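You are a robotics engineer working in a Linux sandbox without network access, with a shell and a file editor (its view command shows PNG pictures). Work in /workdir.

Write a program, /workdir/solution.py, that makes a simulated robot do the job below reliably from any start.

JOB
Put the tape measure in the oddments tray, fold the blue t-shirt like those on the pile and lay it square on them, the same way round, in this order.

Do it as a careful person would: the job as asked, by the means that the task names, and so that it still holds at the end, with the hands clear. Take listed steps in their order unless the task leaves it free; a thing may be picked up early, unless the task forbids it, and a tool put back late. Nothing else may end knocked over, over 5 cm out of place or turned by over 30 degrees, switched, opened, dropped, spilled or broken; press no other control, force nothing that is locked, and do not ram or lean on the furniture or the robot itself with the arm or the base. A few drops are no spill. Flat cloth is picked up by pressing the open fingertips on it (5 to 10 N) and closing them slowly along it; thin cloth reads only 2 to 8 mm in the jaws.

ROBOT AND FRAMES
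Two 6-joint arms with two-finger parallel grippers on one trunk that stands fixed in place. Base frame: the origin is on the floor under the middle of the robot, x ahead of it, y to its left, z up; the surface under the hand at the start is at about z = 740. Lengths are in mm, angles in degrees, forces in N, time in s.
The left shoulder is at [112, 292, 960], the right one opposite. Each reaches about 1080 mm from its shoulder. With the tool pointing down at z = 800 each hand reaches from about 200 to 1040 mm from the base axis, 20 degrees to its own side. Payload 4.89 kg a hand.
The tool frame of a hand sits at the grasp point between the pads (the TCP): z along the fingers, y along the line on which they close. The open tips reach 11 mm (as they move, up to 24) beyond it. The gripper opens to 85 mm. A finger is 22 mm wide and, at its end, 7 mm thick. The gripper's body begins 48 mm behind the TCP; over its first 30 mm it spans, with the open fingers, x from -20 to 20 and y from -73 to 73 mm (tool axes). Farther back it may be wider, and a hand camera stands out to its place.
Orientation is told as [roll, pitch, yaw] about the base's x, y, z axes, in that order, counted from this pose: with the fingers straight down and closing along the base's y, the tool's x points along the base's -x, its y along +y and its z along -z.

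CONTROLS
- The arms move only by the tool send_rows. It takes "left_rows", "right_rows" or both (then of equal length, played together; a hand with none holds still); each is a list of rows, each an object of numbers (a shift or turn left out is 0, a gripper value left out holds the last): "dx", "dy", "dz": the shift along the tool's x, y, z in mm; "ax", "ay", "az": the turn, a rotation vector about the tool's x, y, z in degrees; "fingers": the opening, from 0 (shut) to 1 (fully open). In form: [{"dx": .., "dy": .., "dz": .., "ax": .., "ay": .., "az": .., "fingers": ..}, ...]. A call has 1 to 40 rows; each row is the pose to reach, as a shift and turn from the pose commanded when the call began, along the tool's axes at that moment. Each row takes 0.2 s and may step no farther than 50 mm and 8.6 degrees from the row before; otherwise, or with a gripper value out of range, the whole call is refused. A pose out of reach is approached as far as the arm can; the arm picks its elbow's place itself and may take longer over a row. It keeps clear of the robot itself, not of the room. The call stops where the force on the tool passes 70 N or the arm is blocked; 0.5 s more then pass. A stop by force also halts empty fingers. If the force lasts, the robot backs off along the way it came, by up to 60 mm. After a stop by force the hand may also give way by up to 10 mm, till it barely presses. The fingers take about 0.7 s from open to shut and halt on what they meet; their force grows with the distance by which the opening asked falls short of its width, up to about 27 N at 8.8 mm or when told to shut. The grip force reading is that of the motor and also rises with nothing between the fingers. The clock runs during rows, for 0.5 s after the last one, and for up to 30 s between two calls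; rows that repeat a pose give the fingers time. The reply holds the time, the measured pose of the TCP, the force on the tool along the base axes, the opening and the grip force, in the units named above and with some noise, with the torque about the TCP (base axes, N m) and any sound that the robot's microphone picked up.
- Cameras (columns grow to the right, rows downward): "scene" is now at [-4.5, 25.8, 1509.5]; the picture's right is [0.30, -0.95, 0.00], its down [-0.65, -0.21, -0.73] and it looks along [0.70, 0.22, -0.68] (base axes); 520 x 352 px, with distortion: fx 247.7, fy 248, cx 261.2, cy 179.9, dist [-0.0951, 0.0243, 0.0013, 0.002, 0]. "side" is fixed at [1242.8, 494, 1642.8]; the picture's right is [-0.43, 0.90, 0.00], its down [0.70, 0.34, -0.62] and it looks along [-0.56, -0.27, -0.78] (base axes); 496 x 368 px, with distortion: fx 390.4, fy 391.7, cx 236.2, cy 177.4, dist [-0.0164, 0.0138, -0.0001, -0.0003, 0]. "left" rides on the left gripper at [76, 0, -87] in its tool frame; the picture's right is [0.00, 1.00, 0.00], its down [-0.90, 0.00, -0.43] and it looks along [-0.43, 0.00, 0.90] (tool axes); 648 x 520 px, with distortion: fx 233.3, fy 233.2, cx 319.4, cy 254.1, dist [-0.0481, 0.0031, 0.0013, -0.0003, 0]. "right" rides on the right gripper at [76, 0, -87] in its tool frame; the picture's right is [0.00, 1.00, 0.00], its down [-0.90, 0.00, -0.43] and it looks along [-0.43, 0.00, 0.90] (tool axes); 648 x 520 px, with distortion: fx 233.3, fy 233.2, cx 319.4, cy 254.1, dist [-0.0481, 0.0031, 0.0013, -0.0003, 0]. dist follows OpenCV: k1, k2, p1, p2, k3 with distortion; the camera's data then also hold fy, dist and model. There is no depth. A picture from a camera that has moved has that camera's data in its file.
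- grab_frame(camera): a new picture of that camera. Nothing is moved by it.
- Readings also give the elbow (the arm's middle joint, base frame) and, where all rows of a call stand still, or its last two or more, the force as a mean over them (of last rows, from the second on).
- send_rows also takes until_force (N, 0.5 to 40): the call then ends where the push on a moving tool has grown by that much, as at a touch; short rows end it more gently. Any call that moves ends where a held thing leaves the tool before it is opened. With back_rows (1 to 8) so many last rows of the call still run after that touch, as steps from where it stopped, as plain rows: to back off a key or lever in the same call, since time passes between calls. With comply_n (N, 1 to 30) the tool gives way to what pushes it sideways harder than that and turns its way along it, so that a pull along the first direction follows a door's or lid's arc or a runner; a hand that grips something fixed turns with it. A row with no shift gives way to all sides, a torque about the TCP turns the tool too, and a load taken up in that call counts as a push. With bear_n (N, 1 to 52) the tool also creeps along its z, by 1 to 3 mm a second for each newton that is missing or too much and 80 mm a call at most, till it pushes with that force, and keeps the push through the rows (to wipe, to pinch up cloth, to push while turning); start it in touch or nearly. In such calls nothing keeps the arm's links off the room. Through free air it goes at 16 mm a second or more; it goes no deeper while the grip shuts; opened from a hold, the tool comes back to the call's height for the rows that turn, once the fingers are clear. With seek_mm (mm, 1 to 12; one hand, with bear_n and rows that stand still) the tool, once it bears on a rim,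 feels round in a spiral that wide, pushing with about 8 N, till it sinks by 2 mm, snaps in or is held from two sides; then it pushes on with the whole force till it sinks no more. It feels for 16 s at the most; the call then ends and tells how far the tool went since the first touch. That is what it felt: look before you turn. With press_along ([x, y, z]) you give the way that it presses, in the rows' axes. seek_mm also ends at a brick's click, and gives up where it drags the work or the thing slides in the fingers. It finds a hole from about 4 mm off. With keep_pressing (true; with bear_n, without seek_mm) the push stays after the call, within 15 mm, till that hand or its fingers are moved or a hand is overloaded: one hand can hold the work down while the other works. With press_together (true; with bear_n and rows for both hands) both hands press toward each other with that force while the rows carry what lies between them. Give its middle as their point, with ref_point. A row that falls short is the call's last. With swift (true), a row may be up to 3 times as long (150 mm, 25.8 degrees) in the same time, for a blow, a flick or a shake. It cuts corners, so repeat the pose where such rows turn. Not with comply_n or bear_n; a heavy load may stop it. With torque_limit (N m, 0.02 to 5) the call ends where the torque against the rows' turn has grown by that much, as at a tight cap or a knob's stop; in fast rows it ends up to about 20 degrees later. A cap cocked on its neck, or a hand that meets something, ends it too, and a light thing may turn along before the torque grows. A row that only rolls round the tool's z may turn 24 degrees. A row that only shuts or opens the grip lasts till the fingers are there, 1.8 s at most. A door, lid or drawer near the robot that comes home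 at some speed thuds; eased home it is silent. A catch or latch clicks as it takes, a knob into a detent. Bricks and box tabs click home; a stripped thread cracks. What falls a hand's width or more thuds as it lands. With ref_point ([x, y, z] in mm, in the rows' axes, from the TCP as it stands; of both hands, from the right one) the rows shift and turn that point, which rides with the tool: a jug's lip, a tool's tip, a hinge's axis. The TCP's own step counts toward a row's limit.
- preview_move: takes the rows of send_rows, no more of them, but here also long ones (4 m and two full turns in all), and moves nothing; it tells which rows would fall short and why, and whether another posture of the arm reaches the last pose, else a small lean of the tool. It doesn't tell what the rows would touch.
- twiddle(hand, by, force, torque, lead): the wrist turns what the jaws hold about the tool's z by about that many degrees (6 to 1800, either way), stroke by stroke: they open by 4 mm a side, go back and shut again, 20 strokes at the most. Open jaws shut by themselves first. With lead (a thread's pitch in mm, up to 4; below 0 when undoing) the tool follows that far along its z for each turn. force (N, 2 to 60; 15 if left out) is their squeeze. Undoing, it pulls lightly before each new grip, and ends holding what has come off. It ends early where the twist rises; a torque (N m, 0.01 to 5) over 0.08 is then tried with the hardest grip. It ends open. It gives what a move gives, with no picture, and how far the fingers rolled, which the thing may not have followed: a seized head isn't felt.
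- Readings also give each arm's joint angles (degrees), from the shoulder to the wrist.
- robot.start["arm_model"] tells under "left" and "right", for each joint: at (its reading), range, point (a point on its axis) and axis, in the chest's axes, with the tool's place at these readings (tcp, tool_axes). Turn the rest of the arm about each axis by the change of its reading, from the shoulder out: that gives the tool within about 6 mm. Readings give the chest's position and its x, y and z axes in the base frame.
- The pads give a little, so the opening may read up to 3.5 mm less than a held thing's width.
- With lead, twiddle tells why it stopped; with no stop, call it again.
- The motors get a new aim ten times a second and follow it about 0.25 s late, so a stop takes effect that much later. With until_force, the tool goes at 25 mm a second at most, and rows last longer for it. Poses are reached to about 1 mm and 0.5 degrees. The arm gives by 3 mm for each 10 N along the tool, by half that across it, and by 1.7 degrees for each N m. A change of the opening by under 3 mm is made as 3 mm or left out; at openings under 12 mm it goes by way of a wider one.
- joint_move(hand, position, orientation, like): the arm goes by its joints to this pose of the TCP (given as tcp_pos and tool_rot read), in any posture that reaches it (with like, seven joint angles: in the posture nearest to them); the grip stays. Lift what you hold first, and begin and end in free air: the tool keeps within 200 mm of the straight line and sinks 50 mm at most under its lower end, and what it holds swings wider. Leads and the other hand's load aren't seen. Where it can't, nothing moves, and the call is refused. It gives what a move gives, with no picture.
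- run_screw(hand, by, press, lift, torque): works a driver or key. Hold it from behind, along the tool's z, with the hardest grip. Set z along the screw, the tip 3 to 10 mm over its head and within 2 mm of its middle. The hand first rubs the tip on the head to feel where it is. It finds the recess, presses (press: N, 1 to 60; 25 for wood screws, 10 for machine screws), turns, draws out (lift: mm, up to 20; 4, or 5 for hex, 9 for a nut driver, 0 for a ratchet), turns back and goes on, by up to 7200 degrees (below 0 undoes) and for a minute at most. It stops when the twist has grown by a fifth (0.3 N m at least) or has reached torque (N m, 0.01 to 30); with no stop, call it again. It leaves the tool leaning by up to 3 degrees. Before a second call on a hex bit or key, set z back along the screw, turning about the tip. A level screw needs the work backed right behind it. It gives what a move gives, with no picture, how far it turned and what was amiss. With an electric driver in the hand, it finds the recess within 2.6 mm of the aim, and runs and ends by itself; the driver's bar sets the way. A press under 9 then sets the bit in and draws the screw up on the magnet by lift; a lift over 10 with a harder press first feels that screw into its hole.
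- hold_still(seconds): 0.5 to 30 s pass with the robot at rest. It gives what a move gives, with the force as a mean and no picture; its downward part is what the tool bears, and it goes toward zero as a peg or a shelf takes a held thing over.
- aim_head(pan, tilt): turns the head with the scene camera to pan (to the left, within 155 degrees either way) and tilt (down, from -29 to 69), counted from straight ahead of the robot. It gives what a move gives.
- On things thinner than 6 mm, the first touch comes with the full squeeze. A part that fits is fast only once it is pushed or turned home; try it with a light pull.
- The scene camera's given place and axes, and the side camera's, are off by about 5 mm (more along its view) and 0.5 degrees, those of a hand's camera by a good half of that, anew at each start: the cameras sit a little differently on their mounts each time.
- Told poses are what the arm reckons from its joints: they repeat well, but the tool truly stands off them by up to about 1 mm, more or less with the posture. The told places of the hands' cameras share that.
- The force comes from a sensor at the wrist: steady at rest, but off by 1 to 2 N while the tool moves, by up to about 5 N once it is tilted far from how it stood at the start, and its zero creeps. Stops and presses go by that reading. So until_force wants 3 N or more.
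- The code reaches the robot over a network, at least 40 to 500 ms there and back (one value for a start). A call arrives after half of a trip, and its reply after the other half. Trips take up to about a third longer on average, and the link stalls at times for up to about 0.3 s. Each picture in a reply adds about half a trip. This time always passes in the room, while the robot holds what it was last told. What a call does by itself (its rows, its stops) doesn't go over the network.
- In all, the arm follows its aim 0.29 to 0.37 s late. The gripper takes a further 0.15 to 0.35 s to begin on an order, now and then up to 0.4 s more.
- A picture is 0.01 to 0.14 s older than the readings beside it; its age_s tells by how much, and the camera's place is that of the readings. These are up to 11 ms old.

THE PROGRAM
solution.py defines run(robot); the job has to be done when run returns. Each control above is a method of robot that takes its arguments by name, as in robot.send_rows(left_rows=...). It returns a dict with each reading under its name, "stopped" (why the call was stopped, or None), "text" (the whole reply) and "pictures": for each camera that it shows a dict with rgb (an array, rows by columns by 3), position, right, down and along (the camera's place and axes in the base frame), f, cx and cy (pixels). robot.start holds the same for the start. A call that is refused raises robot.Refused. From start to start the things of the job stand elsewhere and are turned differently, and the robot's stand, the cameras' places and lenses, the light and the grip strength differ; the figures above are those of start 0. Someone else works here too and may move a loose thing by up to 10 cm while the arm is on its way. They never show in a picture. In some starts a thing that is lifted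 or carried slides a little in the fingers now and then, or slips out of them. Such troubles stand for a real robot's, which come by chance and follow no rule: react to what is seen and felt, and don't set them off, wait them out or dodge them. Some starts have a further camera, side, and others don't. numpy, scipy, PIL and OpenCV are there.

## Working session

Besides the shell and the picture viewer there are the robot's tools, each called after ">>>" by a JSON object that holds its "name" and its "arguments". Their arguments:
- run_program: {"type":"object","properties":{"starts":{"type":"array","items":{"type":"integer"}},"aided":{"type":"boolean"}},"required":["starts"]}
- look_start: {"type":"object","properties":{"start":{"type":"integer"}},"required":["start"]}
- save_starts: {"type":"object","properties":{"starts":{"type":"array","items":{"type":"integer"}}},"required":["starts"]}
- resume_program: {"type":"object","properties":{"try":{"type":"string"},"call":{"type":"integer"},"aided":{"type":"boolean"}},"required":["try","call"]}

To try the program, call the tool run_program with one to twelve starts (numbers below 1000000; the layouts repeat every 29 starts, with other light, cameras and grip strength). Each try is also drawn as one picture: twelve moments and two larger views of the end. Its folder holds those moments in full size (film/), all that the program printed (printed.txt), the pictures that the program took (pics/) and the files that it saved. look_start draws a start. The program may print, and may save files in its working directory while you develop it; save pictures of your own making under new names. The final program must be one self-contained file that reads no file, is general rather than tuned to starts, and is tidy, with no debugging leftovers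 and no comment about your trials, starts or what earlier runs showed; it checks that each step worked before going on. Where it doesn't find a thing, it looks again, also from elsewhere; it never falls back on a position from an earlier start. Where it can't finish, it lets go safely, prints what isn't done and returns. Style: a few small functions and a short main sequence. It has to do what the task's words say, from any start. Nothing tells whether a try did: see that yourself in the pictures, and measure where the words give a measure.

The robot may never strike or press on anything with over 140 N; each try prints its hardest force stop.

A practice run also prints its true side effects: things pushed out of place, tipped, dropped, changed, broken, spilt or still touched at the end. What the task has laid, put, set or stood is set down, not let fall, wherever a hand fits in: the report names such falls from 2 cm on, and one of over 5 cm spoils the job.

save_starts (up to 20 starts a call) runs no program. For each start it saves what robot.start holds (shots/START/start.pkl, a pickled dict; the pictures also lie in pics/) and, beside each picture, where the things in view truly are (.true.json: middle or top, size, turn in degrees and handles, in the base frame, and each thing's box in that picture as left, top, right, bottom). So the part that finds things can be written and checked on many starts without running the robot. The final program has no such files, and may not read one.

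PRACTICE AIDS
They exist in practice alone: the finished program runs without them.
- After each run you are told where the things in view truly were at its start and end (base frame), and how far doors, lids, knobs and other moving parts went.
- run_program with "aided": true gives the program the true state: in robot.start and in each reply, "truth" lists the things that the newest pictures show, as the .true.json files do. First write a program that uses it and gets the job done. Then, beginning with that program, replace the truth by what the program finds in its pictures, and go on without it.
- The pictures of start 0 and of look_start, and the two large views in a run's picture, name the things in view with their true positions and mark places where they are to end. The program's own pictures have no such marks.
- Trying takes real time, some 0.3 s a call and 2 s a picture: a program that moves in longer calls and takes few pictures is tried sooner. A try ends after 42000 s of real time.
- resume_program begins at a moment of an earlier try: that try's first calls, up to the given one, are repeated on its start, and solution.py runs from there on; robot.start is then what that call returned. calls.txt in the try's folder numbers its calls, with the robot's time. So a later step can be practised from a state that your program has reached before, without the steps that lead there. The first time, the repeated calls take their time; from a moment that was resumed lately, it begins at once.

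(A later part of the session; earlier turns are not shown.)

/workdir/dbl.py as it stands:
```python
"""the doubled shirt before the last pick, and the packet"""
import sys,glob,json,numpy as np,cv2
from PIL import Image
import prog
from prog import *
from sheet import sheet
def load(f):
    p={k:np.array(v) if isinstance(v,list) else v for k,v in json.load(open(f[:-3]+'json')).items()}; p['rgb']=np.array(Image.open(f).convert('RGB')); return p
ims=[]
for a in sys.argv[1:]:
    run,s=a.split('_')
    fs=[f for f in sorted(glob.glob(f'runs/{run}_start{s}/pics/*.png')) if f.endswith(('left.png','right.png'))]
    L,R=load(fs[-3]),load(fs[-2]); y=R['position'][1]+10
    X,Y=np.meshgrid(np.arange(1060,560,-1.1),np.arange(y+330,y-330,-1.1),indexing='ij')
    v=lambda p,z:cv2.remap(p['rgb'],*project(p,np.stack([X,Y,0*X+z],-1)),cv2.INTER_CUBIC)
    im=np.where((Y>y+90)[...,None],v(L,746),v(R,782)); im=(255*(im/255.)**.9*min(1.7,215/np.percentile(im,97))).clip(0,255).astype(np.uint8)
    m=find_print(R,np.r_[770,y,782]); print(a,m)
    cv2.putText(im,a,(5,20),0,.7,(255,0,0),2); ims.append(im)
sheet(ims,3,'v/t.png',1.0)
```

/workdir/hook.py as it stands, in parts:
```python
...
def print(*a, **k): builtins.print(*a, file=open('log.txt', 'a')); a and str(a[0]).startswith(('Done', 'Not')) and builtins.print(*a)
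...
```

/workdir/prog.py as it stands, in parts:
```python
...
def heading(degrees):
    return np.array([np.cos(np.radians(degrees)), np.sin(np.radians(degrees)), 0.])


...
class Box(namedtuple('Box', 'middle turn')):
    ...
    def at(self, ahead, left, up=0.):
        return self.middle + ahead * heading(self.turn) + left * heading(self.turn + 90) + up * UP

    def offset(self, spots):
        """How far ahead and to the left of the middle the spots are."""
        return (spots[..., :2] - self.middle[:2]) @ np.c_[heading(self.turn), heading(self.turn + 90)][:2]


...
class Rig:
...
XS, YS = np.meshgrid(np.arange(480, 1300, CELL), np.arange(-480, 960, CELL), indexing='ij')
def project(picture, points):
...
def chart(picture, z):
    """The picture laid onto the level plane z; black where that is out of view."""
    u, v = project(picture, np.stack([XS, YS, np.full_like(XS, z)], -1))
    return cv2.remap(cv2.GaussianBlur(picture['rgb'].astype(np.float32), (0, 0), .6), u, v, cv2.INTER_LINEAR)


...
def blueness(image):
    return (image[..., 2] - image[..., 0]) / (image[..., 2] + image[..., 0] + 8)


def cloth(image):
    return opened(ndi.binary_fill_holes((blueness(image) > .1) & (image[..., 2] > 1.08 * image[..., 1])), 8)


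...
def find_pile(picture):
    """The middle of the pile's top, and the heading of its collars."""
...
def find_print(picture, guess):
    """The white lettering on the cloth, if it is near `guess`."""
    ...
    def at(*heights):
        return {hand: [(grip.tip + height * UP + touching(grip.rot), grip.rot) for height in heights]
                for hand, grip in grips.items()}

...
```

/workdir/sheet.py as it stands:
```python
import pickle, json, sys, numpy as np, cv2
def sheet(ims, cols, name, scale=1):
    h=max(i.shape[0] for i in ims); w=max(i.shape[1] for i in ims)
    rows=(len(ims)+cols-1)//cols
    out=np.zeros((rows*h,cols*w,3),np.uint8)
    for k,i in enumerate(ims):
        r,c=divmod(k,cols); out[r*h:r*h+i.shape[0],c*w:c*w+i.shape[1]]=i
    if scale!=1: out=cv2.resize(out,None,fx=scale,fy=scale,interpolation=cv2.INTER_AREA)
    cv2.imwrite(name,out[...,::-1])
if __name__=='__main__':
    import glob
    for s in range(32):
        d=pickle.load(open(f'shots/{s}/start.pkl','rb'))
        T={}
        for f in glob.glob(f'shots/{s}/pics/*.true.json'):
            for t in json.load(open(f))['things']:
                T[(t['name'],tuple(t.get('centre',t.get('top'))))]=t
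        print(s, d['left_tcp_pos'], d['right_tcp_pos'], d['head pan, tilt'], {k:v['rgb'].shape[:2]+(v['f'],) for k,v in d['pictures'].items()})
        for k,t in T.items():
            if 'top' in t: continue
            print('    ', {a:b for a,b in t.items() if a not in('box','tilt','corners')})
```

>>> {"name": "run_program", "arguments": {"starts": [3005,3012,3013,3014,3015,3016,3017,3018,3019,3020,3021,3022], "aided": false}}

```text
start 3005: the program ran to its end; ended at 166 s after 68 calls; force stops 0; side effects: none; picture: runs/024_start3005/film.png
truly, at the start (base frame, mm): tape measure middle [792.0, -153.0, 790.0], turned -150.0 degrees; oddments tray top [700.0, 640.0, 744.0], turned -90.0 degrees; blue works t-shirt middle [857.0, 220.0, 759.0], its own corners (two of the hem, then the upper outer ends) [[744.0, 489.0, 742.0], [756.0, 18.0, 742.0], [971.0, 218.0, 775.0], [974.0, 207.0, 769.0]], the middle of its top edge [628.0, 144.0, 757.0], 34% lying open; folded works t-shirt middle [830.0, -164.0, 769.0], turned -99.0 degrees; folded works t-shirt middle [833.0, -174.0, 749.0], turned -101.0 degrees; oddments tray middle [700.0, 640.0, 752.0], turned -90.0 degrees
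truly, at the end (base frame, mm): tape measure middle [702.0, 648.0, 755.0], turned -70.0 degrees; oddments tray top [700.0, 640.0, 744.0], turned -90.0 degrees; blue works t-shirt middle [821.0, -161.0, 790.0], its own corners (two of the hem, then the upper outer ends) [[986.0, -92.0, 781.0], [967.0, -255.0, 781.0], [893.0, -160.0, 780.0], [879.0, -173.0, 794.0]], the middle of its top edge [993.0, -185.0, 781.0], 30% lying open; folded works t-shirt middle [830.0, -164.0, 769.0], turned -99.0 degrees; folded works t-shirt middle [833.0, -174.0, 749.0], turned -101.0 degrees
Done: the tape measure is in the tray and the t-shirt lies folded on the pile.

start 3012: the program ran to its end; ended at 181 s after 66 calls; force stops 0; side effects: none; picture: runs/024_start3012/film.png
truly, at the start (base frame, mm): tape measure middle [775.0, -91.0, 790.0], turned -140.0 degrees; oddments tray top [700.0, 740.0, 744.0], turned -90.0 degrees; blue works t-shirt middle [890.0, 346.0, 759.0], its own corners (two of the hem, then the upper outer ends) [[767.0, 611.0, 742.0], [796.0, 140.0, 742.0], [1003.0, 348.0, 775.0], [1006.0, 337.0, 769.0]], the middle of its top edge [662.0, 263.0, 757.0], 34% lying open; oddments tray middle [700.0, 740.0, 752.0], turned -90.0 degrees; folded works t-shirt middle [815.0, -95.0, 769.0], turned -89.0 degrees; folded works t-shirt middle [821.0, -102.0, 749.0], turned -91.0 degrees
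truly, at the end (base frame, mm): tape measure middle [700.0, 745.0, 755.0], turned -59.0 degrees; oddments tray top [700.0, 740.0, 744.0], turned -90.0 degrees; blue works t-shirt middle [803.0, -85.0, 790.0], its own corners (two of the hem, then the upper outer ends) [[939.0, -6.0, 781.0], [964.0, -142.0, 781.0], [891.0, -54.0, 781.0], [851.0, -80.0, 789.0]], the middle of its top edge [977.0, -74.0, 781.0], 30% lying open; folded works t-shirt middle [815.0, -95.0, 769.0], turned -89.0 degrees; folded works t-shirt middle [821.0, -102.0, 749.0], turned -91.0 degrees
Done: the tape measure is in the tray and the t-shirt lies folded on the pile.

start 3013: the program ran to its end; ended at 164 s after 66 calls; force stops 0; side effects: none; picture: runs/024_start3013/film.png
truly, at the start (base frame, mm): tape measure middle [787.0, -113.0, 790.0], turned -148.0 degrees; oddments tray top [700.0, 690.0, 744.0], turned -90.0 degrees; blue works t-shirt middle [924.0, 285.0, 759.0], its own corners (two of the hem, then the upper outer ends) [[834.0, 563.0, 742.0], [806.0, 92.0, 742.0], [1037.0, 274.0, 775.0], [1039.0, 263.0, 769.0]], the middle of its top edge [689.0, 230.0, 757.0], 34% lying open; oddments tray middle [700.0, 690.0, 752.0], turned -90.0 degrees; folded works t-shirt middle [826.0, -123.0, 769.0], turned -97.0 degrees; folded works t-shirt middle [830.0, -136.0, 749.0], turned -99.0 degrees
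truly, at the end (base frame, mm): tape measure middle [701.0, 692.0, 755.0], turned -67.0 degrees; oddments tray top [700.0, 690.0, 744.0], turned -90.0 degrees; blue works t-shirt middle [815.0, -123.0, 790.0], its own corners (two of the hem, then the upper outer ends) [[963.0, -90.0, 781.0], [972.0, -231.0, 781.0], [881.0, -128.0, 780.0], [859.0, -152.0, 793.0]], the middle of its top edge [985.0, -154.0, 781.0], 29% lying open; folded works t-shirt middle [826.0, -123.0, 769.0], turned -97.0 degrees; folded works t-shirt middle [830.0, -136.0, 749.0], turned -99.0 degrees
Done: the tape measure is in the tray and the t-shirt lies folded on the pile.

start 3014: the program ran to its end; ended at 198 s after 81 calls; force stops 0; side effects: none; picture: runs/024_start3014/film.png
truly, at the start (base frame, mm): tape measure middle [912.0, -169.0, 790.0], turned -123.0 degrees; oddments tray top [750.0, 640.0, 744.0], turned -90.0 degrees; blue works t-shirt middle [898.0, 213.0, 759.0], its own corners (two of the hem, then the upper outer ends) [[790.0, 484.0, 742.0], [792.0, 13.0, 742.0], [1011.0, 209.0, 775.0], [1014.0, 198.0, 769.0]], the middle of its top edge [666.0, 143.0, 757.0], 34% lying open; oddments tray middle [750.0, 640.0, 752.0], turned -90.0 degrees
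truly, at the end (base frame, mm): tape measure middle [747.0, 645.0, 755.0], turned -41.0 degrees; oddments tray top [750.0, 640.0, 744.0], turned -90.0 degrees; blue works t-shirt middle [936.0, -178.0, 791.0], its own corners (two of the hem, then the upper outer ends) [[1064.0, -105.0, 781.0], [1096.0, -173.0, 781.0], [973.0, -145.0, 781.0], [985.0, -189.0, 798.0]], the middle of its top edge [1107.0, -131.0, 781.0], 28% lying open; folded works t-shirt middle [951.0, -161.0, 769.0], turned -71.0 degrees; folded works t-shirt middle [955.0, -169.0, 749.0], turned -74.0 degrees
Done: the tape measure is in the tray and the t-shirt lies folded on the pile.

start 3015: the program ran to its end; ended at 162 s after 64 calls; force stops 0; side effects: none; picture: runs/024_start3015/film.png
truly, at the start (base frame, mm): tape measure middle [855.0, -144.0, 790.0], turned -140.0 degrees; oddments tray top [700.0, 690.0, 744.0], turned -90.0 degrees; blue works t-shirt middle [861.0, 310.0, 759.0], its own corners (two of the hem, then the upper outer ends) [[778.0, 589.0, 742.0], [739.0, 119.0, 742.0], [974.0, 296.0, 775.0], [976.0, 285.0, 769.0]], the middle of its top edge [625.0, 259.0, 757.0], 34% lying open
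truly, at the end (base frame, mm): tape measure middle [700.0, 696.0, 755.0], turned -59.0 degrees; oddments tray top [700.0, 690.0, 744.0], turned -90.0 degrees; blue works t-shirt middle [887.0, -151.0, 790.0], its own corners (two of the hem, then the upper outer ends) [[1031.0, -79.0, 781.0], [1044.0, -214.0, 781.0], [949.0, -124.0, 780.0], [942.0, -170.0, 784.0]], the middle of its top edge [1064.0, -157.0, 781.0], 30% lying open; folded works t-shirt middle [895.0, -148.0, 769.0], turned -89.0 degrees; folded works t-shirt middle [901.0, -155.0, 749.0], turned -91.0 degrees
Done: the tape measure is in the tray and the t-shirt lies folded on the pile.

start 3016: the program ran to its end; ended at 195 s after 77 calls; force stops 0; side effects: none; picture: runs/024_start3016/film.png
truly, at the start (base frame, mm): tape measure middle [867.0, -169.0, 790.0], turned -124.0 degrees; oddments tray top [700.0, 640.0, 744.0], turned -90.0 degrees; blue works t-shirt middle [940.0, 234.0, 759.0], its own corners (two of the hem, then the upper outer ends) [[830.0, 503.0, 742.0], [837.0, 32.0, 742.0], [1053.0, 230.0, 775.0], [1056.0, 219.0, 769.0]], the middle of its top edge [709.0, 161.0, 757.0], 34% lying open; oddments tray middle [700.0, 640.0, 752.0], turned -90.0 degrees
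truly, at the end (base frame, mm): tape measure middle [697.0, 641.0, 755.0], turned -12.0 degrees; oddments tray top [700.0, 640.0, 744.0], turned -90.0 degrees; blue works t-shirt middle [893.0, -176.0, 789.0], its own corners (two of the hem, then the upper outer ends) [[1021.0, -40.0, 781.0], [1051.0, -169.0, 781.0], [949.0, -127.0, 780.0], [937.0, -200.0, 790.0]], the middle of its top edge [1055.0, -108.0, 781.0], 29% lying open; folded works t-shirt middle [907.0, -162.0, 769.0], turned -72.0 degrees; folded works t-shirt middle [911.0, -169.0, 749.0], turned -75.0 degrees
Done: the tape measure is in the tray and the t-shirt lies folded on the pile.

start 3017: the program ran to its end; ended at 158 s after 66 calls; force stops 0; side effects: none; picture: runs/024_start3017/film.png
truly, at the start (base frame, mm): tape measure middle [812.0, -167.0, 790.0], turned -136.0 degrees; oddments tray top [700.0, 640.0, 744.0], turned -90.0 degrees; blue works t-shirt middle [902.0, 288.0, 759.0], its own corners (two of the hem, then the upper outer ends) [[778.0, 552.0, 742.0], [809.0, 82.0, 742.0], [1015.0, 291.0, 775.0], [1019.0, 280.0, 769.0]], the middle of its top edge [675.0, 203.0, 757.0], 34% lying open; oddments tray middle [700.0, 640.0, 752.0], turned -90.0 degrees; folded works t-shirt middle [852.0, -169.0, 769.0], turned -85.0 degrees
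truly, at the end (base frame, mm): tape measure middle [701.0, 644.0, 755.0], turned -53.0 degrees; oddments tray top [700.0, 640.0, 744.0], turned -90.0 degrees; blue works t-shirt middle [836.0, -171.0, 790.0], its own corners (two of the hem, then the upper outer ends) [[994.0, -70.0, 782.0], [985.0, -186.0, 781.0], [910.0, -160.0, 780.0], [885.0, -196.0, 789.0]], the middle of its top edge [1009.0, -150.0, 781.0], 28% lying open; folded works t-shirt middle [852.0, -169.0, 769.0], turned -85.0 degrees; folded works t-shirt middle [857.0, -172.0, 749.0], turned -88.0 degrees
Done: the tape measure is in the tray and the t-shirt lies folded on the pile.

start 3018: the program ran to its end; ended at 158 s after 64 calls; force stops 0; side effects: none; picture: runs/024_start3018/film.png
truly, at the start (base frame, mm): tape measure middle [834.0, -80.0, 790.0], turned -137.0 degrees; oddments tray top [700.0, 740.0, 744.0], turned -90.0 degrees; blue works t-shirt middle [928.0, 385.0, 759.0], its own corners (two of the hem, then the upper outer ends) [[796.0, 645.0, 742.0], [841.0, 176.0, 742.0], [1041.0, 392.0, 775.0], [1045.0, 381.0, 769.0]], the middle of its top edge [704.0, 294.0, 757.0], 34% lying open
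truly, at the end (base frame, mm): tape measure middle [698.0, 749.0, 755.0], turned -59.0 degrees; oddments tray top [700.0, 740.0, 744.0], turned -90.0 degrees; blue works t-shirt middle [864.0, -82.0, 790.0], its own corners (two of the hem, then the upper outer ends) [[1020.0, 22.0, 781.0], [1017.0, -120.0, 781.0], [937.0, -73.0, 780.0], [887.0, -96.0, 790.0]], the middle of its top edge [1038.0, -62.0, 781.0], 29% lying open; folded works t-shirt middle [874.0, -82.0, 769.0], turned -86.0 degrees; folded works t-shirt middle [879.0, -86.0, 749.0], turned -89.0 degrees
Done: the tape measure is in the tray and the t-shirt lies folded on the pile.

start 3019: the program ran to its end; ended at 169 s after 66 calls; force stops 0; side effects: none; picture: runs/024_start3019/film.png
truly, at the start (base frame, mm): tape measure middle [789.0, -109.0, 790.0], turned -142.0 degrees; oddments tray top [700.0, 690.0, 744.0], turned -90.0 degrees; blue works t-shirt middle [931.0, 312.0, 759.0], its own corners (two of the hem, then the upper outer ends) [[768.0, 554.0, 742.0], [870.0, 94.0, 742.0], [1042.0, 331.0, 775.0], [1048.0, 321.0, 769.0]], the middle of its top edge [720.0, 193.0, 757.0], 34% lying open; folded works t-shirt middle [829.0, -115.0, 769.0], turned -91.0 degrees; oddments tray middle [700.0, 690.0, 752.0], turned -90.0 degrees; folded works t-shirt middle [834.0, -125.0, 749.0], turned -94.0 degrees
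truly, at the end (base frame, mm): tape measure middle [700.0, 697.0, 755.0], turned -61.0 degrees; oddments tray top [700.0, 690.0, 744.0], turned -90.0 degrees; blue works t-shirt middle [819.0, -113.0, 790.0], its own corners (two of the hem, then the upper outer ends) [[976.0, -46.0, 781.0], [961.0, -161.0, 781.0], [888.0, -103.0, 780.0], [863.0, -148.0, 787.0]], the middle of its top edge [993.0, -118.0, 781.0], 30% lying open; folded works t-shirt middle [829.0, -115.0, 769.0], turned -91.0 degrees; folded works t-shirt middle [834.0, -125.0, 749.0], turned -94.0 degrees
Done: the tape measure is in the tray and the t-shirt lies folded on the pile.

start 3020: the program ran to its end; ended at 170 s after 68 calls; force stops 0; side effects: none; picture: runs/024_start3020/film.png
truly, at the start (base frame, mm): tape measure middle [850.0, -104.0, 790.0], turned -140.0 degrees; oddments tray top [700.0, 740.0, 744.0], turned -90.0 degrees; blue works t-shirt middle [863.0, 350.0, 759.0], its own corners (two of the hem, then the upper outer ends) [[746.0, 617.0, 742.0], [764.0, 147.0, 742.0], [976.0, 350.0, 775.0], [979.0, 339.0, 769.0]], the middle of its top edge [634.0, 272.0, 757.0], 34% lying open; oddments tray middle [700.0, 740.0, 752.0], turned -90.0 degrees
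truly, at the end (base frame, mm): tape measure middle [702.0, 740.0, 755.0], turned -62.0 degrees; oddments tray top [700.0, 740.0, 744.0], turned -90.0 degrees; blue works t-shirt middle [868.0, -106.0, 792.0], its own corners (two of the hem, then the upper outer ends) [[1038.0, 27.0, 781.0], [1019.0, -112.0, 781.0], [930.0, -90.0, 780.0], [903.0, -135.0, 802.0]], the middle of its top edge [1035.0, -111.0, 786.0], 28% lying open; folded works t-shirt middle [889.0, -109.0, 769.0], turned -89.0 degrees; folded works t-shirt middle [896.0, -117.0, 749.0], turned -92.0 degrees
Done: the tape measure is in the tray and the t-shirt lies folded on the pile.

start 3021: the program ran to its end; ended at 162 s after 66 calls; force stops 0; side effects: none; picture: runs/024_start3021/film.png
truly, at the start (base frame, mm): tape measure middle [778.0, -149.0, 790.0], turned -141.0 degrees; oddments tray top [700.0, 690.0, 744.0], turned -90.0 degrees; blue works t-shirt middle [860.0, 311.0, 759.0], its own corners (two of the hem, then the upper outer ends) [[744.0, 579.0, 742.0], [761.0, 108.0, 742.0], [973.0, 310.0, 775.0], [976.0, 299.0, 769.0]], the middle of its top edge [631.0, 234.0, 757.0], 34% lying open; folded works t-shirt middle [818.0, -153.0, 769.0], turned -90.0 degrees; folded works t-shirt middle [824.0, -162.0, 749.0], turned -92.0 degrees; oddments tray middle [700.0, 690.0, 752.0], turned -90.0 degrees
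truly, at the end (base frame, mm): tape measure middle [697.0, 696.0, 755.0], turned -58.0 degrees; oddments tray top [700.0, 690.0, 744.0], turned -90.0 degrees; blue works t-shirt middle [809.0, -146.0, 792.0], its own corners (two of the hem, then the upper outer ends) [[963.0, -64.0, 781.0], [967.0, -149.0, 780.0], [876.0, -167.0, 780.0], [831.0, -140.0, 807.0]], the middle of its top edge [982.0, -157.0, 782.0], 28% lying open; folded works t-shirt middle [818.0, -153.0, 769.0], turned -90.0 degrees; folded works t-shirt middle [824.0, -162.0, 749.0], turned -92.0 degrees
Done: the tape measure is in the tray and the t-shirt lies folded on the pile.

start 3022: the program ran to its end; ended at 166 s after 66 calls; force stops 0; side effects: none; picture: runs/024_start3022/film.png
truly, at the start (base frame, mm): tape measure middle [823.0, -107.0, 790.0], turned -141.0 degrees; oddments tray top [700.0, 740.0, 744.0], turned -90.0 degrees; blue works t-shirt middle [953.0, 327.0, 759.0], its own corners (two of the hem, then the upper outer ends) [[842.0, 596.0, 742.0], [850.0, 125.0, 742.0], [1066.0, 324.0, 775.0], [1069.0, 313.0, 769.0]], the middle of its top edge [723.0, 253.0, 757.0], 34% lying open
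truly, at the end (base frame, mm): tape measure middle [700.0, 741.0, 755.0], turned -61.0 degrees; oddments tray top [700.0, 740.0, 744.0], turned -90.0 degrees; blue works t-shirt middle [854.0, -119.0, 792.0], its own corners (two of the hem, then the upper outer ends) [[1019.0, -73.0, 781.0], [1016.0, -134.0, 781.0], [915.0, -97.0, 780.0], [885.0, -151.0, 796.0]], the middle of its top edge [1023.0, -121.0, 788.0], 27% lying open; folded works t-shirt middle [863.0, -112.0, 769.0], turned -90.0 degrees; folded works t-shirt middle [869.0, -120.0, 749.0], turned -92.0 degrees
Done: the tape measure is in the tray and the t-shirt lies folded on the pile.
```

```bash
cd /workdir; cmp prog.py solution.py && cmp solution.py runs/024_start3022/solution.py && echo same; S="3005 3012 3013 3014 3015 3016 3017 3018 3019 3020 3021 3022"; python3 final.py 024 $S; for s in $S; do echo $s $(awk '{printf "%s", substr($4,1,1)}' runs/024_start$s/calls.txt); done
```

```text
same
3005 left(near,mid,far)   18   16   26 | right   -5  -13  -15 | far end(l,neck,r)    9    4   15 | width +40
3012 left(near,mid,far)   23   19   25 | right    6   -2   -1 | far end(l,neck,r)    1    5   14 | width +26
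3013 left(near,mid,far)   13    5    7 | right    3  -13  -15 | far end(l,neck,r)   10    1   15 | width +23
3014 left(near,mid,far)    1   -2   -3 | right   -1  -14  -14 | far end(l,neck,r)    1    2    8 | width +15
3015 left(near,mid,far)   13    5   10 | right    0  -13  -14 | far end(l,neck,r)    6    9   17 | width +24
3016 left(near,mid,far)    3   -1    5 | right   -8  -17  -12 | far end(l,neck,r)    7   -1    5 | width +21
3017 left(near,mid,far)    9    6    8 | right    6   -7   -9 | far end(l,neck,r)    3    1   13 | width +18
3018 left(near,mid,far)   13   10   10 | right    2   -9   -8 | far end(l,neck,r)   12    5   13 | width +19
3019 left(near,mid,far)   10    8   13 | right   -3   -8   -2 | far end(l,neck,r)    9    2   23 | width +17
3020 left(near,mid,far)   10    9   14 | right    5   -7   -7 | far end(l,neck,r)    3   -6    0 | width +21
3021 left(near,mid,far)   18   10    8 | right    6    3    6 | far end(l,neck,r)    3    2   26 | width +5
3022 left(near,mid,far)   -2   -3   -6 | right    6   -2    1 | far end(l,neck,r)    2    2   20 | width -6
mean [11.  7. 10.  2. -9. -8.  6.  2. 14. 19.]
std [ 7.  7.  9.  5.  6.  7.  4.  4.  7. 11.]
3005 sggssgssssgsssssggsggsssssssssssgssssssssssggssssssssssssssssssssssg
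3012 sggssgssssgsssssggsggsssssssssssgssssssssggssssssssssssssssssssssg
3013 sggssgssssgsssssggsggsssssssssgssssssssssggssssssssssssssssssssssg
3014 sggsgsssssssssggssgssssgsssssggsggsssssssssssgssssssssssggssssssssssssssssssssssg
3015 sggssgssssgsssssggsggsssssssssgssssssssssggssssssssssssssssssssg
3016 sggssgssssssggssgssssgsssssggsggsssssssssssgssssssssggssssssssssssssssssssssg
3017 sggssgssssgsssssggsggsssssssssgssssssssssggssssssssssssssssssssssg
3018 sggssgssssgsssssggsggsssssssssssgssssssssggssssssssssssssssssssg
3019 sggssgssssgsssssggsggsssssssssssgssssssssssggssssssssssssssssssssg
3020 sggssgssssgsssssggsggsssssssssssgssssssssssggssssssssssssssssssssssg
3021 sggssgssssgsssssggsggsssssssssgssssssssssggssssssssssssssssssssssg
3022 sggssgssssgsssssggsggsssssssssgssssssssssggssssssssssssssssssssssg
```

View /workdir/v/t.png

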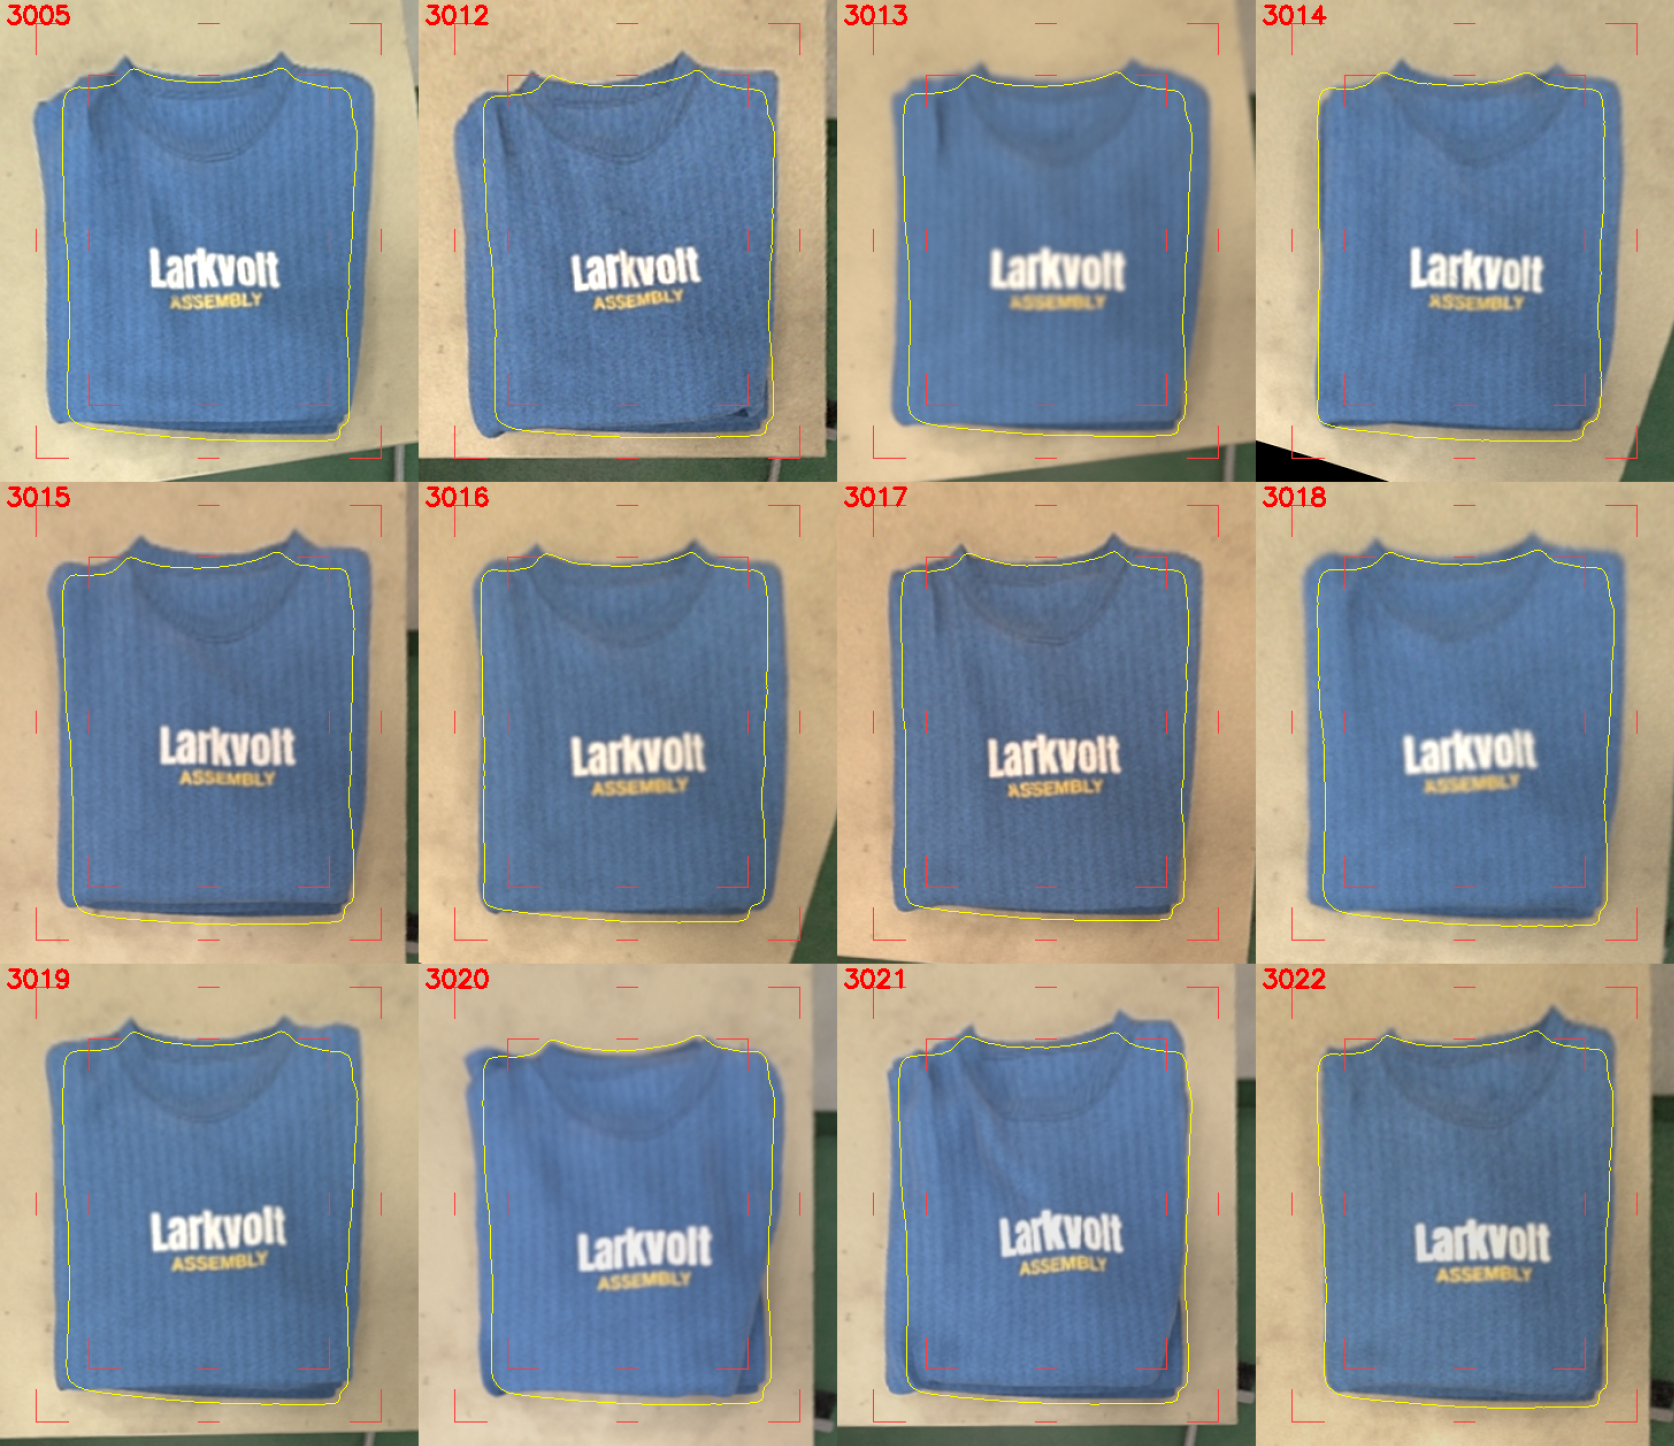

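```bash
cd /workdir; cat > widths.py <<'E'
"""grip line against final outline, from the program's own pictures"""
import sys,glob,json,pickle,numpy as np,cv2
from PIL import Image
import prog
from prog import *
PILES=pickle.load(open('piles.pkl','rb'))
def load(f):
    p={k:np.array(v) if isinstance(v,list) else v for k,v in json.load(open(f[:-3]+'json')).items()}; p['rgb']=np.array(Image.open(f).convert('RGB')); return p
U,L=np.meshgrid(np.arange(230,-230,-1.),np.arange(200,-200,-1.),indexing='ij')
def view(p,b,z):
    P=b.middle*[1,1,0]+U[...,None]*heading(b.turn)+L[...,None]*heading(b.turn+90)+[0,0,z]
    return cv2.remap(p['rgb'],*project(p,P),cv2.INTER_CUBIC)
def mask(im):
    m=ndi.binary_fill_holes(blueness(cv2.GaussianBlur(im.astype(np.float32),(0,0),1))>.1); lab,_=ndi.label(m); return lab==lab[len(m)//2,m.shape[1]//2]
rows={}
for run in sys.argv[1:]:
  for d in sorted(glob.glob(f'runs/{run}_*')):
    if 'Done' not in open(d+'/printed.txt').read(): continue
    s=int(d.split('start')[1])
    fs=[f for f in sorted(glob.glob(d+'/pics/*.png')) if f.endswith(('left.png','right.png'))]
    Lp,R,F=map(load,fs[-3:]); p0=next(q for q in map(load,[f for f in fs if 'right' in f][1:]) if find_pile(q)); b=find_pile(p0)
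    fy=R['position'][1]+10; fx=R['position'][0]
    mark=find_print(R,np.r_[fx+165,fy,782]); 
    if mark is None: continue
    fin=find_print(F,b.at(-30,0,25)); m=mask(view(F,b,792)); m0=mask(view(p0,b,772))
    side=lambda u:(L[m&(abs(U-u)<8)].max(),L[m&(abs(U-u)<8)].min())
    slant=113*np.radians(mark.turn); second=max(mark.middle[1]+134+slant,fy+129)
    # left edge of the doubled shirt near the waist, on the table
    c=cloth(chart(Lp,746)); x0=mark.middle[0]-149; edge=YS[c&(abs(XS-x0-30)<8)&(YS<fy+330)].max()
    o=b.offset(fin.middle)
    r=[b.turn,b.middle[0],mark.middle[1]-fy,mark.turn,second-mark.middle[1],edge-mark.middle[1],o[0],o[1],fin.turn-b.turn,*[side(u)[0] for u in (-140,0,115)],*[side(u)[1] for u in (-140,0,115)],np.ptp(L[m]),np.ptp(L[m0]),np.ptp(U[m])]
    rows[d[5:]]=r
    print('%-14s'%d[5:],'pile %5.1f %4d | mark dy %4d turn %5.1f far-grip %4d edge %4d | print %4d %4d %5.1f | L %4d %4d %4d R %4d %4d %4d | w %d pile %d len %d'%tuple(r),flush=True)
pickle.dump(rows,open('v/widths.pkl','wb'))
A=np.array(list(rows.values())); np.set_printoptions(precision=1,suppress=True,linewidth=200); print(A.mean(0)); print(A.std(0))
E
python3 widths.py 019 020 022 023 024
```

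```text
019_start291   pile   4.8  850 | mark dy    8 turn   2.0 far-grip  138 edge  227 | print  -34   -8   1.7 | L  150  145  148 R -135 -146 -149 | w 299 pile 276 len 354
019_start322   pile  -0.4  829 | mark dy    9 turn   3.0 far-grip  139 edge  222 | print  -36  -10   0.4 | L  148  140  141 R -125 -141 -145 | w 295 pile 278 len 350
019_start353   pile   0.0  819 | mark dy    6 turn   1.8 far-grip  137 edge  224 | print  -37  -15   0.0 | L  146  139  143 R -129 -135 -140 | w 287 pile 278 len 347
019_start383   pile   0.0  857 | mark dy    0 turn   1.0 far-grip  135 edge  231 | print  -34  -10   3.4 | L  152  145  143 R -129 -143 -147 | w 299 pile 279 len 361
019_start413   pile   1.4  848 | mark dy    8 turn   1.9 far-grip  137 edge  222 | print  -33  -10   2.7 | L  147  143  152 R -133 -148 -152 | w 305 pile 279 len 361
019_start447   pile   0.4  833 | mark dy    3 turn   0.9 far-grip  135 edge  224 | print  -36   -5   0.6 | L  150  145  152 R -133 -143 -150 | w 303 pile 283 len 355
019_start479   pile   0.0  847 | mark dy   14 turn  -0.9 far-grip  132 edge  219 | print  -31   -3   0.0 | L  156  149  143 R -134 -145 -148 | w 304 pile 282 len 360
019_start509   pile   6.3  887 | mark dy   12 turn   3.3 far-grip  140 edge  221 | print  -32  -11   3.8 | L  150  147  147 R -133 -145 -148 | w 299 pile 277 len 361
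019_start539   pile   3.6  889 | mark dy    8 turn   1.0 far-grip  135 edge  223 | print  -29   -4   2.0 | L  154  149  149 R -137 -146 -148 | w 303 pile 279 len 362
019_start571   pile  13.0  923 | mark dy   -5 turn   6.2 far-grip  146 edge  226 | print  -34   -5   2.8 | L  147  140  139 R -121 -135 -137 | w 285 pile 276 len 356
019_start601   pile  -3.2  883 | mark dy    0 turn   2.3 far-grip  138 edge  231 | print  -36  -14   1.8 | L  138  135  136 R -133 -147 -148 | w 286 pile 278 len 350
019_start631   pile  12.5  898 | mark dy    1 turn   5.5 far-grip  144 edge  226 | print  -32   -7   0.2 | L  152  145  145 R -129 -143 -147 | w 300 pile 277 len 358
020_start1160  pile  17.4  905 | mark dy    1 turn   5.6 far-grip  145 edge  230 | print  -31  -15   1.4 | L  137  137  142 R -135 -147 -150 | w 295 pile 274 len 352
020_start1197  pile  -1.7  913 | mark dy    5 turn   2.2 far-grip  138 edge  221 | print  -30  -16   1.7 | L  137  137  144 R -139 -154 -154 | w 300 pile 282 len 358
020_start1227  pile  -4.8  927 | mark dy    0 turn   0.0 far-grip  134 edge  227 | print  -32  -10  -0.2 | L  138  137  136 R -141 -153 -157 | w 295 pile 275 len 350
020_start1257  pile  -2.4  919 | mark dy   -1 turn   1.0 far-grip  135 edge  229 | print  -23  -12   4.6 | L  132  138  145 R -127 -145 -146 | w 293 pile 282 len 371
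020_start1287  pile   7.4  870 | mark dy    3 turn   6.1 far-grip  146 edge  222 | print  -30  -12   5.9 | L  140  142  145 R -131 -144 -146 | w 292 pile 279 len 366
020_start1352  pile  -8.7  829 | mark dy    3 turn   2.0 far-grip  138 edge  227 | print  -41   -9   0.3 | L  144  140  146 R -138 -148 -147 | w 295 pile 276 len 345
020_start1382  pile  -3.4  825 | mark dy    9 turn   1.0 far-grip  135 edge  220 | print  -35  -10   1.3 | L  147  144  142 R -129 -143 -145 | w 293 pile 284 len 354
020_start1415  pile   0.0  803 | mark dy    2 turn   0.0 far-grip  134 edge  222 | print  -33  -11   3.1 | L  146  143  148 R -145 -150 -150 | w 299 pile 281 len 359
020_start1445  pile  -0.8  909 | mark dy    5 turn   1.0 far-grip  136 edge  227 | print  -33   -8   3.1 | L  147  148  153 R -124 -141 -141 | w 295 pile 281 len 356
020_start1475  pile   0.0  815 | mark dy    4 turn   1.0 far-grip  135 edge  227 | print  -30   -8   3.2 | L  139  141  147 R -136 -147 -149 | w 298 pile 279 len 358
020_start1506  pile  18.4  947 | mark dy    1 turn   5.7 far-grip  145 edge  237 | print  -23   -6  -2.3 | L  148  143  146 R -131 -142 -145 | w 295 pile 272 len 347
022_start2032  pile   4.4  881 | mark dy   -5 turn  -0.9 far-grip  134 edge  232 | print  -32   -8   0.6 | L  144  145  147 R -132 -140 -141 | w 289 pile 284 len 368
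022_start2063  pile   0.0  896 | mark dy    5 turn   0.0 far-grip  134 edge  226 | print  -27   -6   0.0 | L  145  147  156 R -131 -140 -147 | w 304 pile 281 len 362
022_start2101  pile  -1.7  855 | mark dy   -1 turn   1.0 far-grip  135 edge  225 | print  -33  -12  -1.3 | L  146  141  143 R -138 -149 -151 | w 297 pile 279 len 349
022_start2143  pile  -7.1  827 | mark dy    0 turn   2.0 far-grip  138 edge  226 | print  -31   -9   0.5 | L  143  137  143 R -137 -145 -149 | w 294 pile 280 len 358
022_start2174  pile   0.0  903 | mark dy    3 turn   0.0 far-grip  134 edge  225 | print  -35   -8   0.0 | L  145  142  144 R -131 -140 -143 | w 292 pile 279 len 351
022_start2189  pile  -7.6  868 | mark dy    4 turn   3.9 far-grip  141 edge  225 | print  -29  -15   7.6 | L  140  143  145 R -136 -136 -136 | w 284 pile 286 len 367
022_start2215  pile   7.6  866 | mark dy    6 turn   2.0 far-grip  137 edge  232 | print  -35  -10   1.7 | L  138  138  141 R -133 -146 -149 | w 290 pile 280 len 367
022_start2234  pile   4.8  851 | mark dy    8 turn   3.0 far-grip  139 edge  220 | print  -39  -12   2.4 | L  150  146  154 R -136 -146 -146 | w 302 pile 278 len 352
022_start2267  pile   0.0  821 | mark dy   11 turn   2.5 far-grip  138 edge  219 | print  -33  -10   5.2 | L  148  144  146 R -145 -152 -152 | w 301 pile 284 len 363
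022_start2307  pile   6.0  892 | mark dy    7 turn   2.0 far-grip  137 edge  219 | print  -29   -6   4.1 | L  137  140  147 R -142 -150 -148 | w 297 pile 277 len 363
022_start2340  pile  13.4  922 | mark dy    5 turn   5.5 far-grip  144 edge  227 | print  -30   -6   0.9 | L  153  147  154 R -127 -140 -144 | w 300 pile 276 len 354
022_start2358  pile  -5.4  930 | mark dy    2 turn   0.0 far-grip  134 edge  222 | print  -31   -2  -0.4 | L  145  148  151 R -130 -137 -136 | w 288 pile 275 len 347
023_start3000  pile  -1.6  858 | mark dy   11 turn   0.0 far-grip  134 edge  215 | print  -28   -7  -0.4 | L  149  146  145 R -124 -128 -129 | w 283 pile 277 len 351
023_start3001  pile  -7.1  871 | mark dy    4 turn   1.1 far-grip  136 edge  224 | print  -33  -14   3.4 | L  139  141  153 R -134 -145 -147 | w 301 pile 286 len 351
023_start3002  pile   0.0  843 | mark dy    6 turn   0.0 far-grip  134 edge  230 | print  -36  -11   0.0 | L  143  143  143 R -135 -148 -149 | w 294 pile 281 len 352
023_start3003  pile   6.3  887 | mark dy    7 turn   3.0 far-grip  139 edge  225 | print  -27   -5   0.8 | L  149  143  142 R -124 -140 -145 | w 295 pile 274 len 357
023_start3004  pile   4.8  890 | mark dy    6 turn   3.0 far-grip  139 edge  220 | print  -32   -2  -1.3 | L  152  148  148 R -124 -136 -142 | w 294 pile 274 len 349
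023_start3006  pile  -3.9  830 | mark dy    7 turn   0.0 far-grip  134 edge  224 | print  -36   -8   2.4 | L  146  141  139 R -130 -139 -134 | w 285 pile 284 len 350
023_start3007  pile  12.7  919 | mark dy    3 turn   3.3 far-grip  140 edge  240 | print  -30   -5   0.6 | L  139  138  138 R -142 -147 -146 | w 286 pile 276 len 353
023_start3008  pile  -2.5  876 | mark dy    4 turn   0.0 far-grip  134 edge  224 | print  -26  -11   4.9 | L  141  140  139 R -124 -139 -138 | w 282 pile 276 len 361
023_start3009  pile  11.8  899 | mark dy    4 turn   5.6 far-grip  145 edge  228 | print  -36   -6   1.2 | L  146  144  147 R -125 -135 -139 | w 286 pile 275 len 352
023_start3010  pile   0.0  799 | mark dy    3 turn   1.9 far-grip  137 edge  222 | print  -33   -9   1.1 | L  140  141  147 R -135 -145 -147 | w 295 pile 282 len 358
023_start3011  pile  -0.8  913 | mark dy    3 turn   2.9 far-grip  139 edge  223 | print  -37  -12   0.8 | L  144  141  148 R -132 -141 -144 | w 292 pile 281 len 349
024_start3005  pile  -8.8  831 | mark dy   11 turn   0.0 far-grip  134 edge  227 | print  -29   -4   0.7 | L  155  155  167 R -139 -150 -155 | w 322 pile 282 len 361
024_start3012  pile   0.4  813 | mark dy   12 turn   2.0 far-grip  137 edge  218 | print  -29   -6   4.7 | L  151  154  163 R -132 -140 -140 | w 305 pile 279 len 364
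024_start3013  pile  -7.1  822 | mark dy    4 turn   0.0 far-grip  134 edge  221 | print  -29  -10   0.1 | L  146  141  145 R -130 -149 -153 | w 299 pile 277 len 348
024_start3014  pile  18.7  944 | mark dy  -12 turn   2.3 far-grip  141 edge  243 | print  -31   -8  -2.2 | L  142  137  138 R -131 -145 -147 | w 291 pile 275 len 351
024_start3015  pile   0.0  896 | mark dy    1 turn   0.0 far-grip  134 edge  236 | print  -26  -15  -1.6 | L  144  142  152 R -138 -149 -152 | w 304 pile 279 len 363
024_start3016  pile  17.7  907 | mark dy    5 turn   8.1 far-grip  150 edge  228 | print  -32   -7   2.9 | L  141  139  146 R -140 -149 -146 | w 296 pile 274 len 350
024_start3017  pile   4.8  845 | mark dy    9 turn   2.9 far-grip  139 edge  223 | print  -33   -6   2.5 | L  146  144  149 R -126 -140 -145 | w 295 pile 276 len 357
024_start3018  pile   3.8  876 | mark dy    1 turn   1.9 far-grip  137 edge  229 | print  -29   -3   3.8 | L  149  149  153 R -133 -149 -151 | w 304 pile 284 len 362
024_start3019  pile  -0.8  827 | mark dy    3 turn   0.0 far-grip  134 edge  225 | print  -26   -7   2.9 | L  147  147  154 R -136 -145 -143 | w 300 pile 282 len 361
024_start3020  pile   0.0  885 | mark dy    7 turn   1.9 far-grip  137 edge  218 | print  -44  -15   3.6 | L  142  145  153 R -131 -145 -146 | w 301 pile 279 len 340
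024_start3021  pile   0.0  817 | mark dy    4 turn   1.3 far-grip  136 edge  224 | print  -29  -13   2.2 | L  153  149  151 R -129 -132 -131 | w 287 pile 280 len 366
024_start3022  pile   0.0  866 | mark dy    4 turn  -0.9 far-grip  132 edge  230 | print  -37  -15   0.0 | L  133  135  135 R -129 -140 -140 | w 276 pile 284 len 372
[   2.1  870.3    4.6    2.   138.   226.   -32.5   -9.5    1.7  145.1  143.   146.5 -132.6 -143.6 -145.5  295.3  279.   356.4]
[ 6.8 38.5  4.7  2.   4.   5.3  4.   3.6  2.   5.4  4.3  6.1  5.5  5.3  5.6  7.5  3.3  6.9]
```

```bash
cd /workdir; python3 dbl.py 024_3005 024_3012 024_3021 024_3014 024_3022 024_3017; python3 - <<'E'
import json,glob,numpy as np
f=sorted(glob.glob('/workdir/runs/024_start3005/pics/*right.json'))[-2]; print(json.load(open(f))['position'])
E
```

```text
024_3005 Box(middle=array([748.99993896, -83.99999237, 782.        ]), turn=0.0)
024_3012 Box(middle=array([748.26031494,  -6.92069244, 782.        ]), turn=2.009553909301758)
024_3021 Box(middle=array([752.79138184, -74.82292175, 782.        ]), turn=1.301952600479126)
024_3014 Box(middle=array([796.35455322, -91.86579895, 782.        ]), turn=2.2906100749969482)
024_3022 Box(middle=array([743.40332031, -46.99039459, 782.        ]), turn=-0.9240493774414062)
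024_3017 Box(middle=array([744.87652588, -85.90458679, 782.        ]), turn=2.9108378887176514)
[603.1, -105.1, 1158.0]
```

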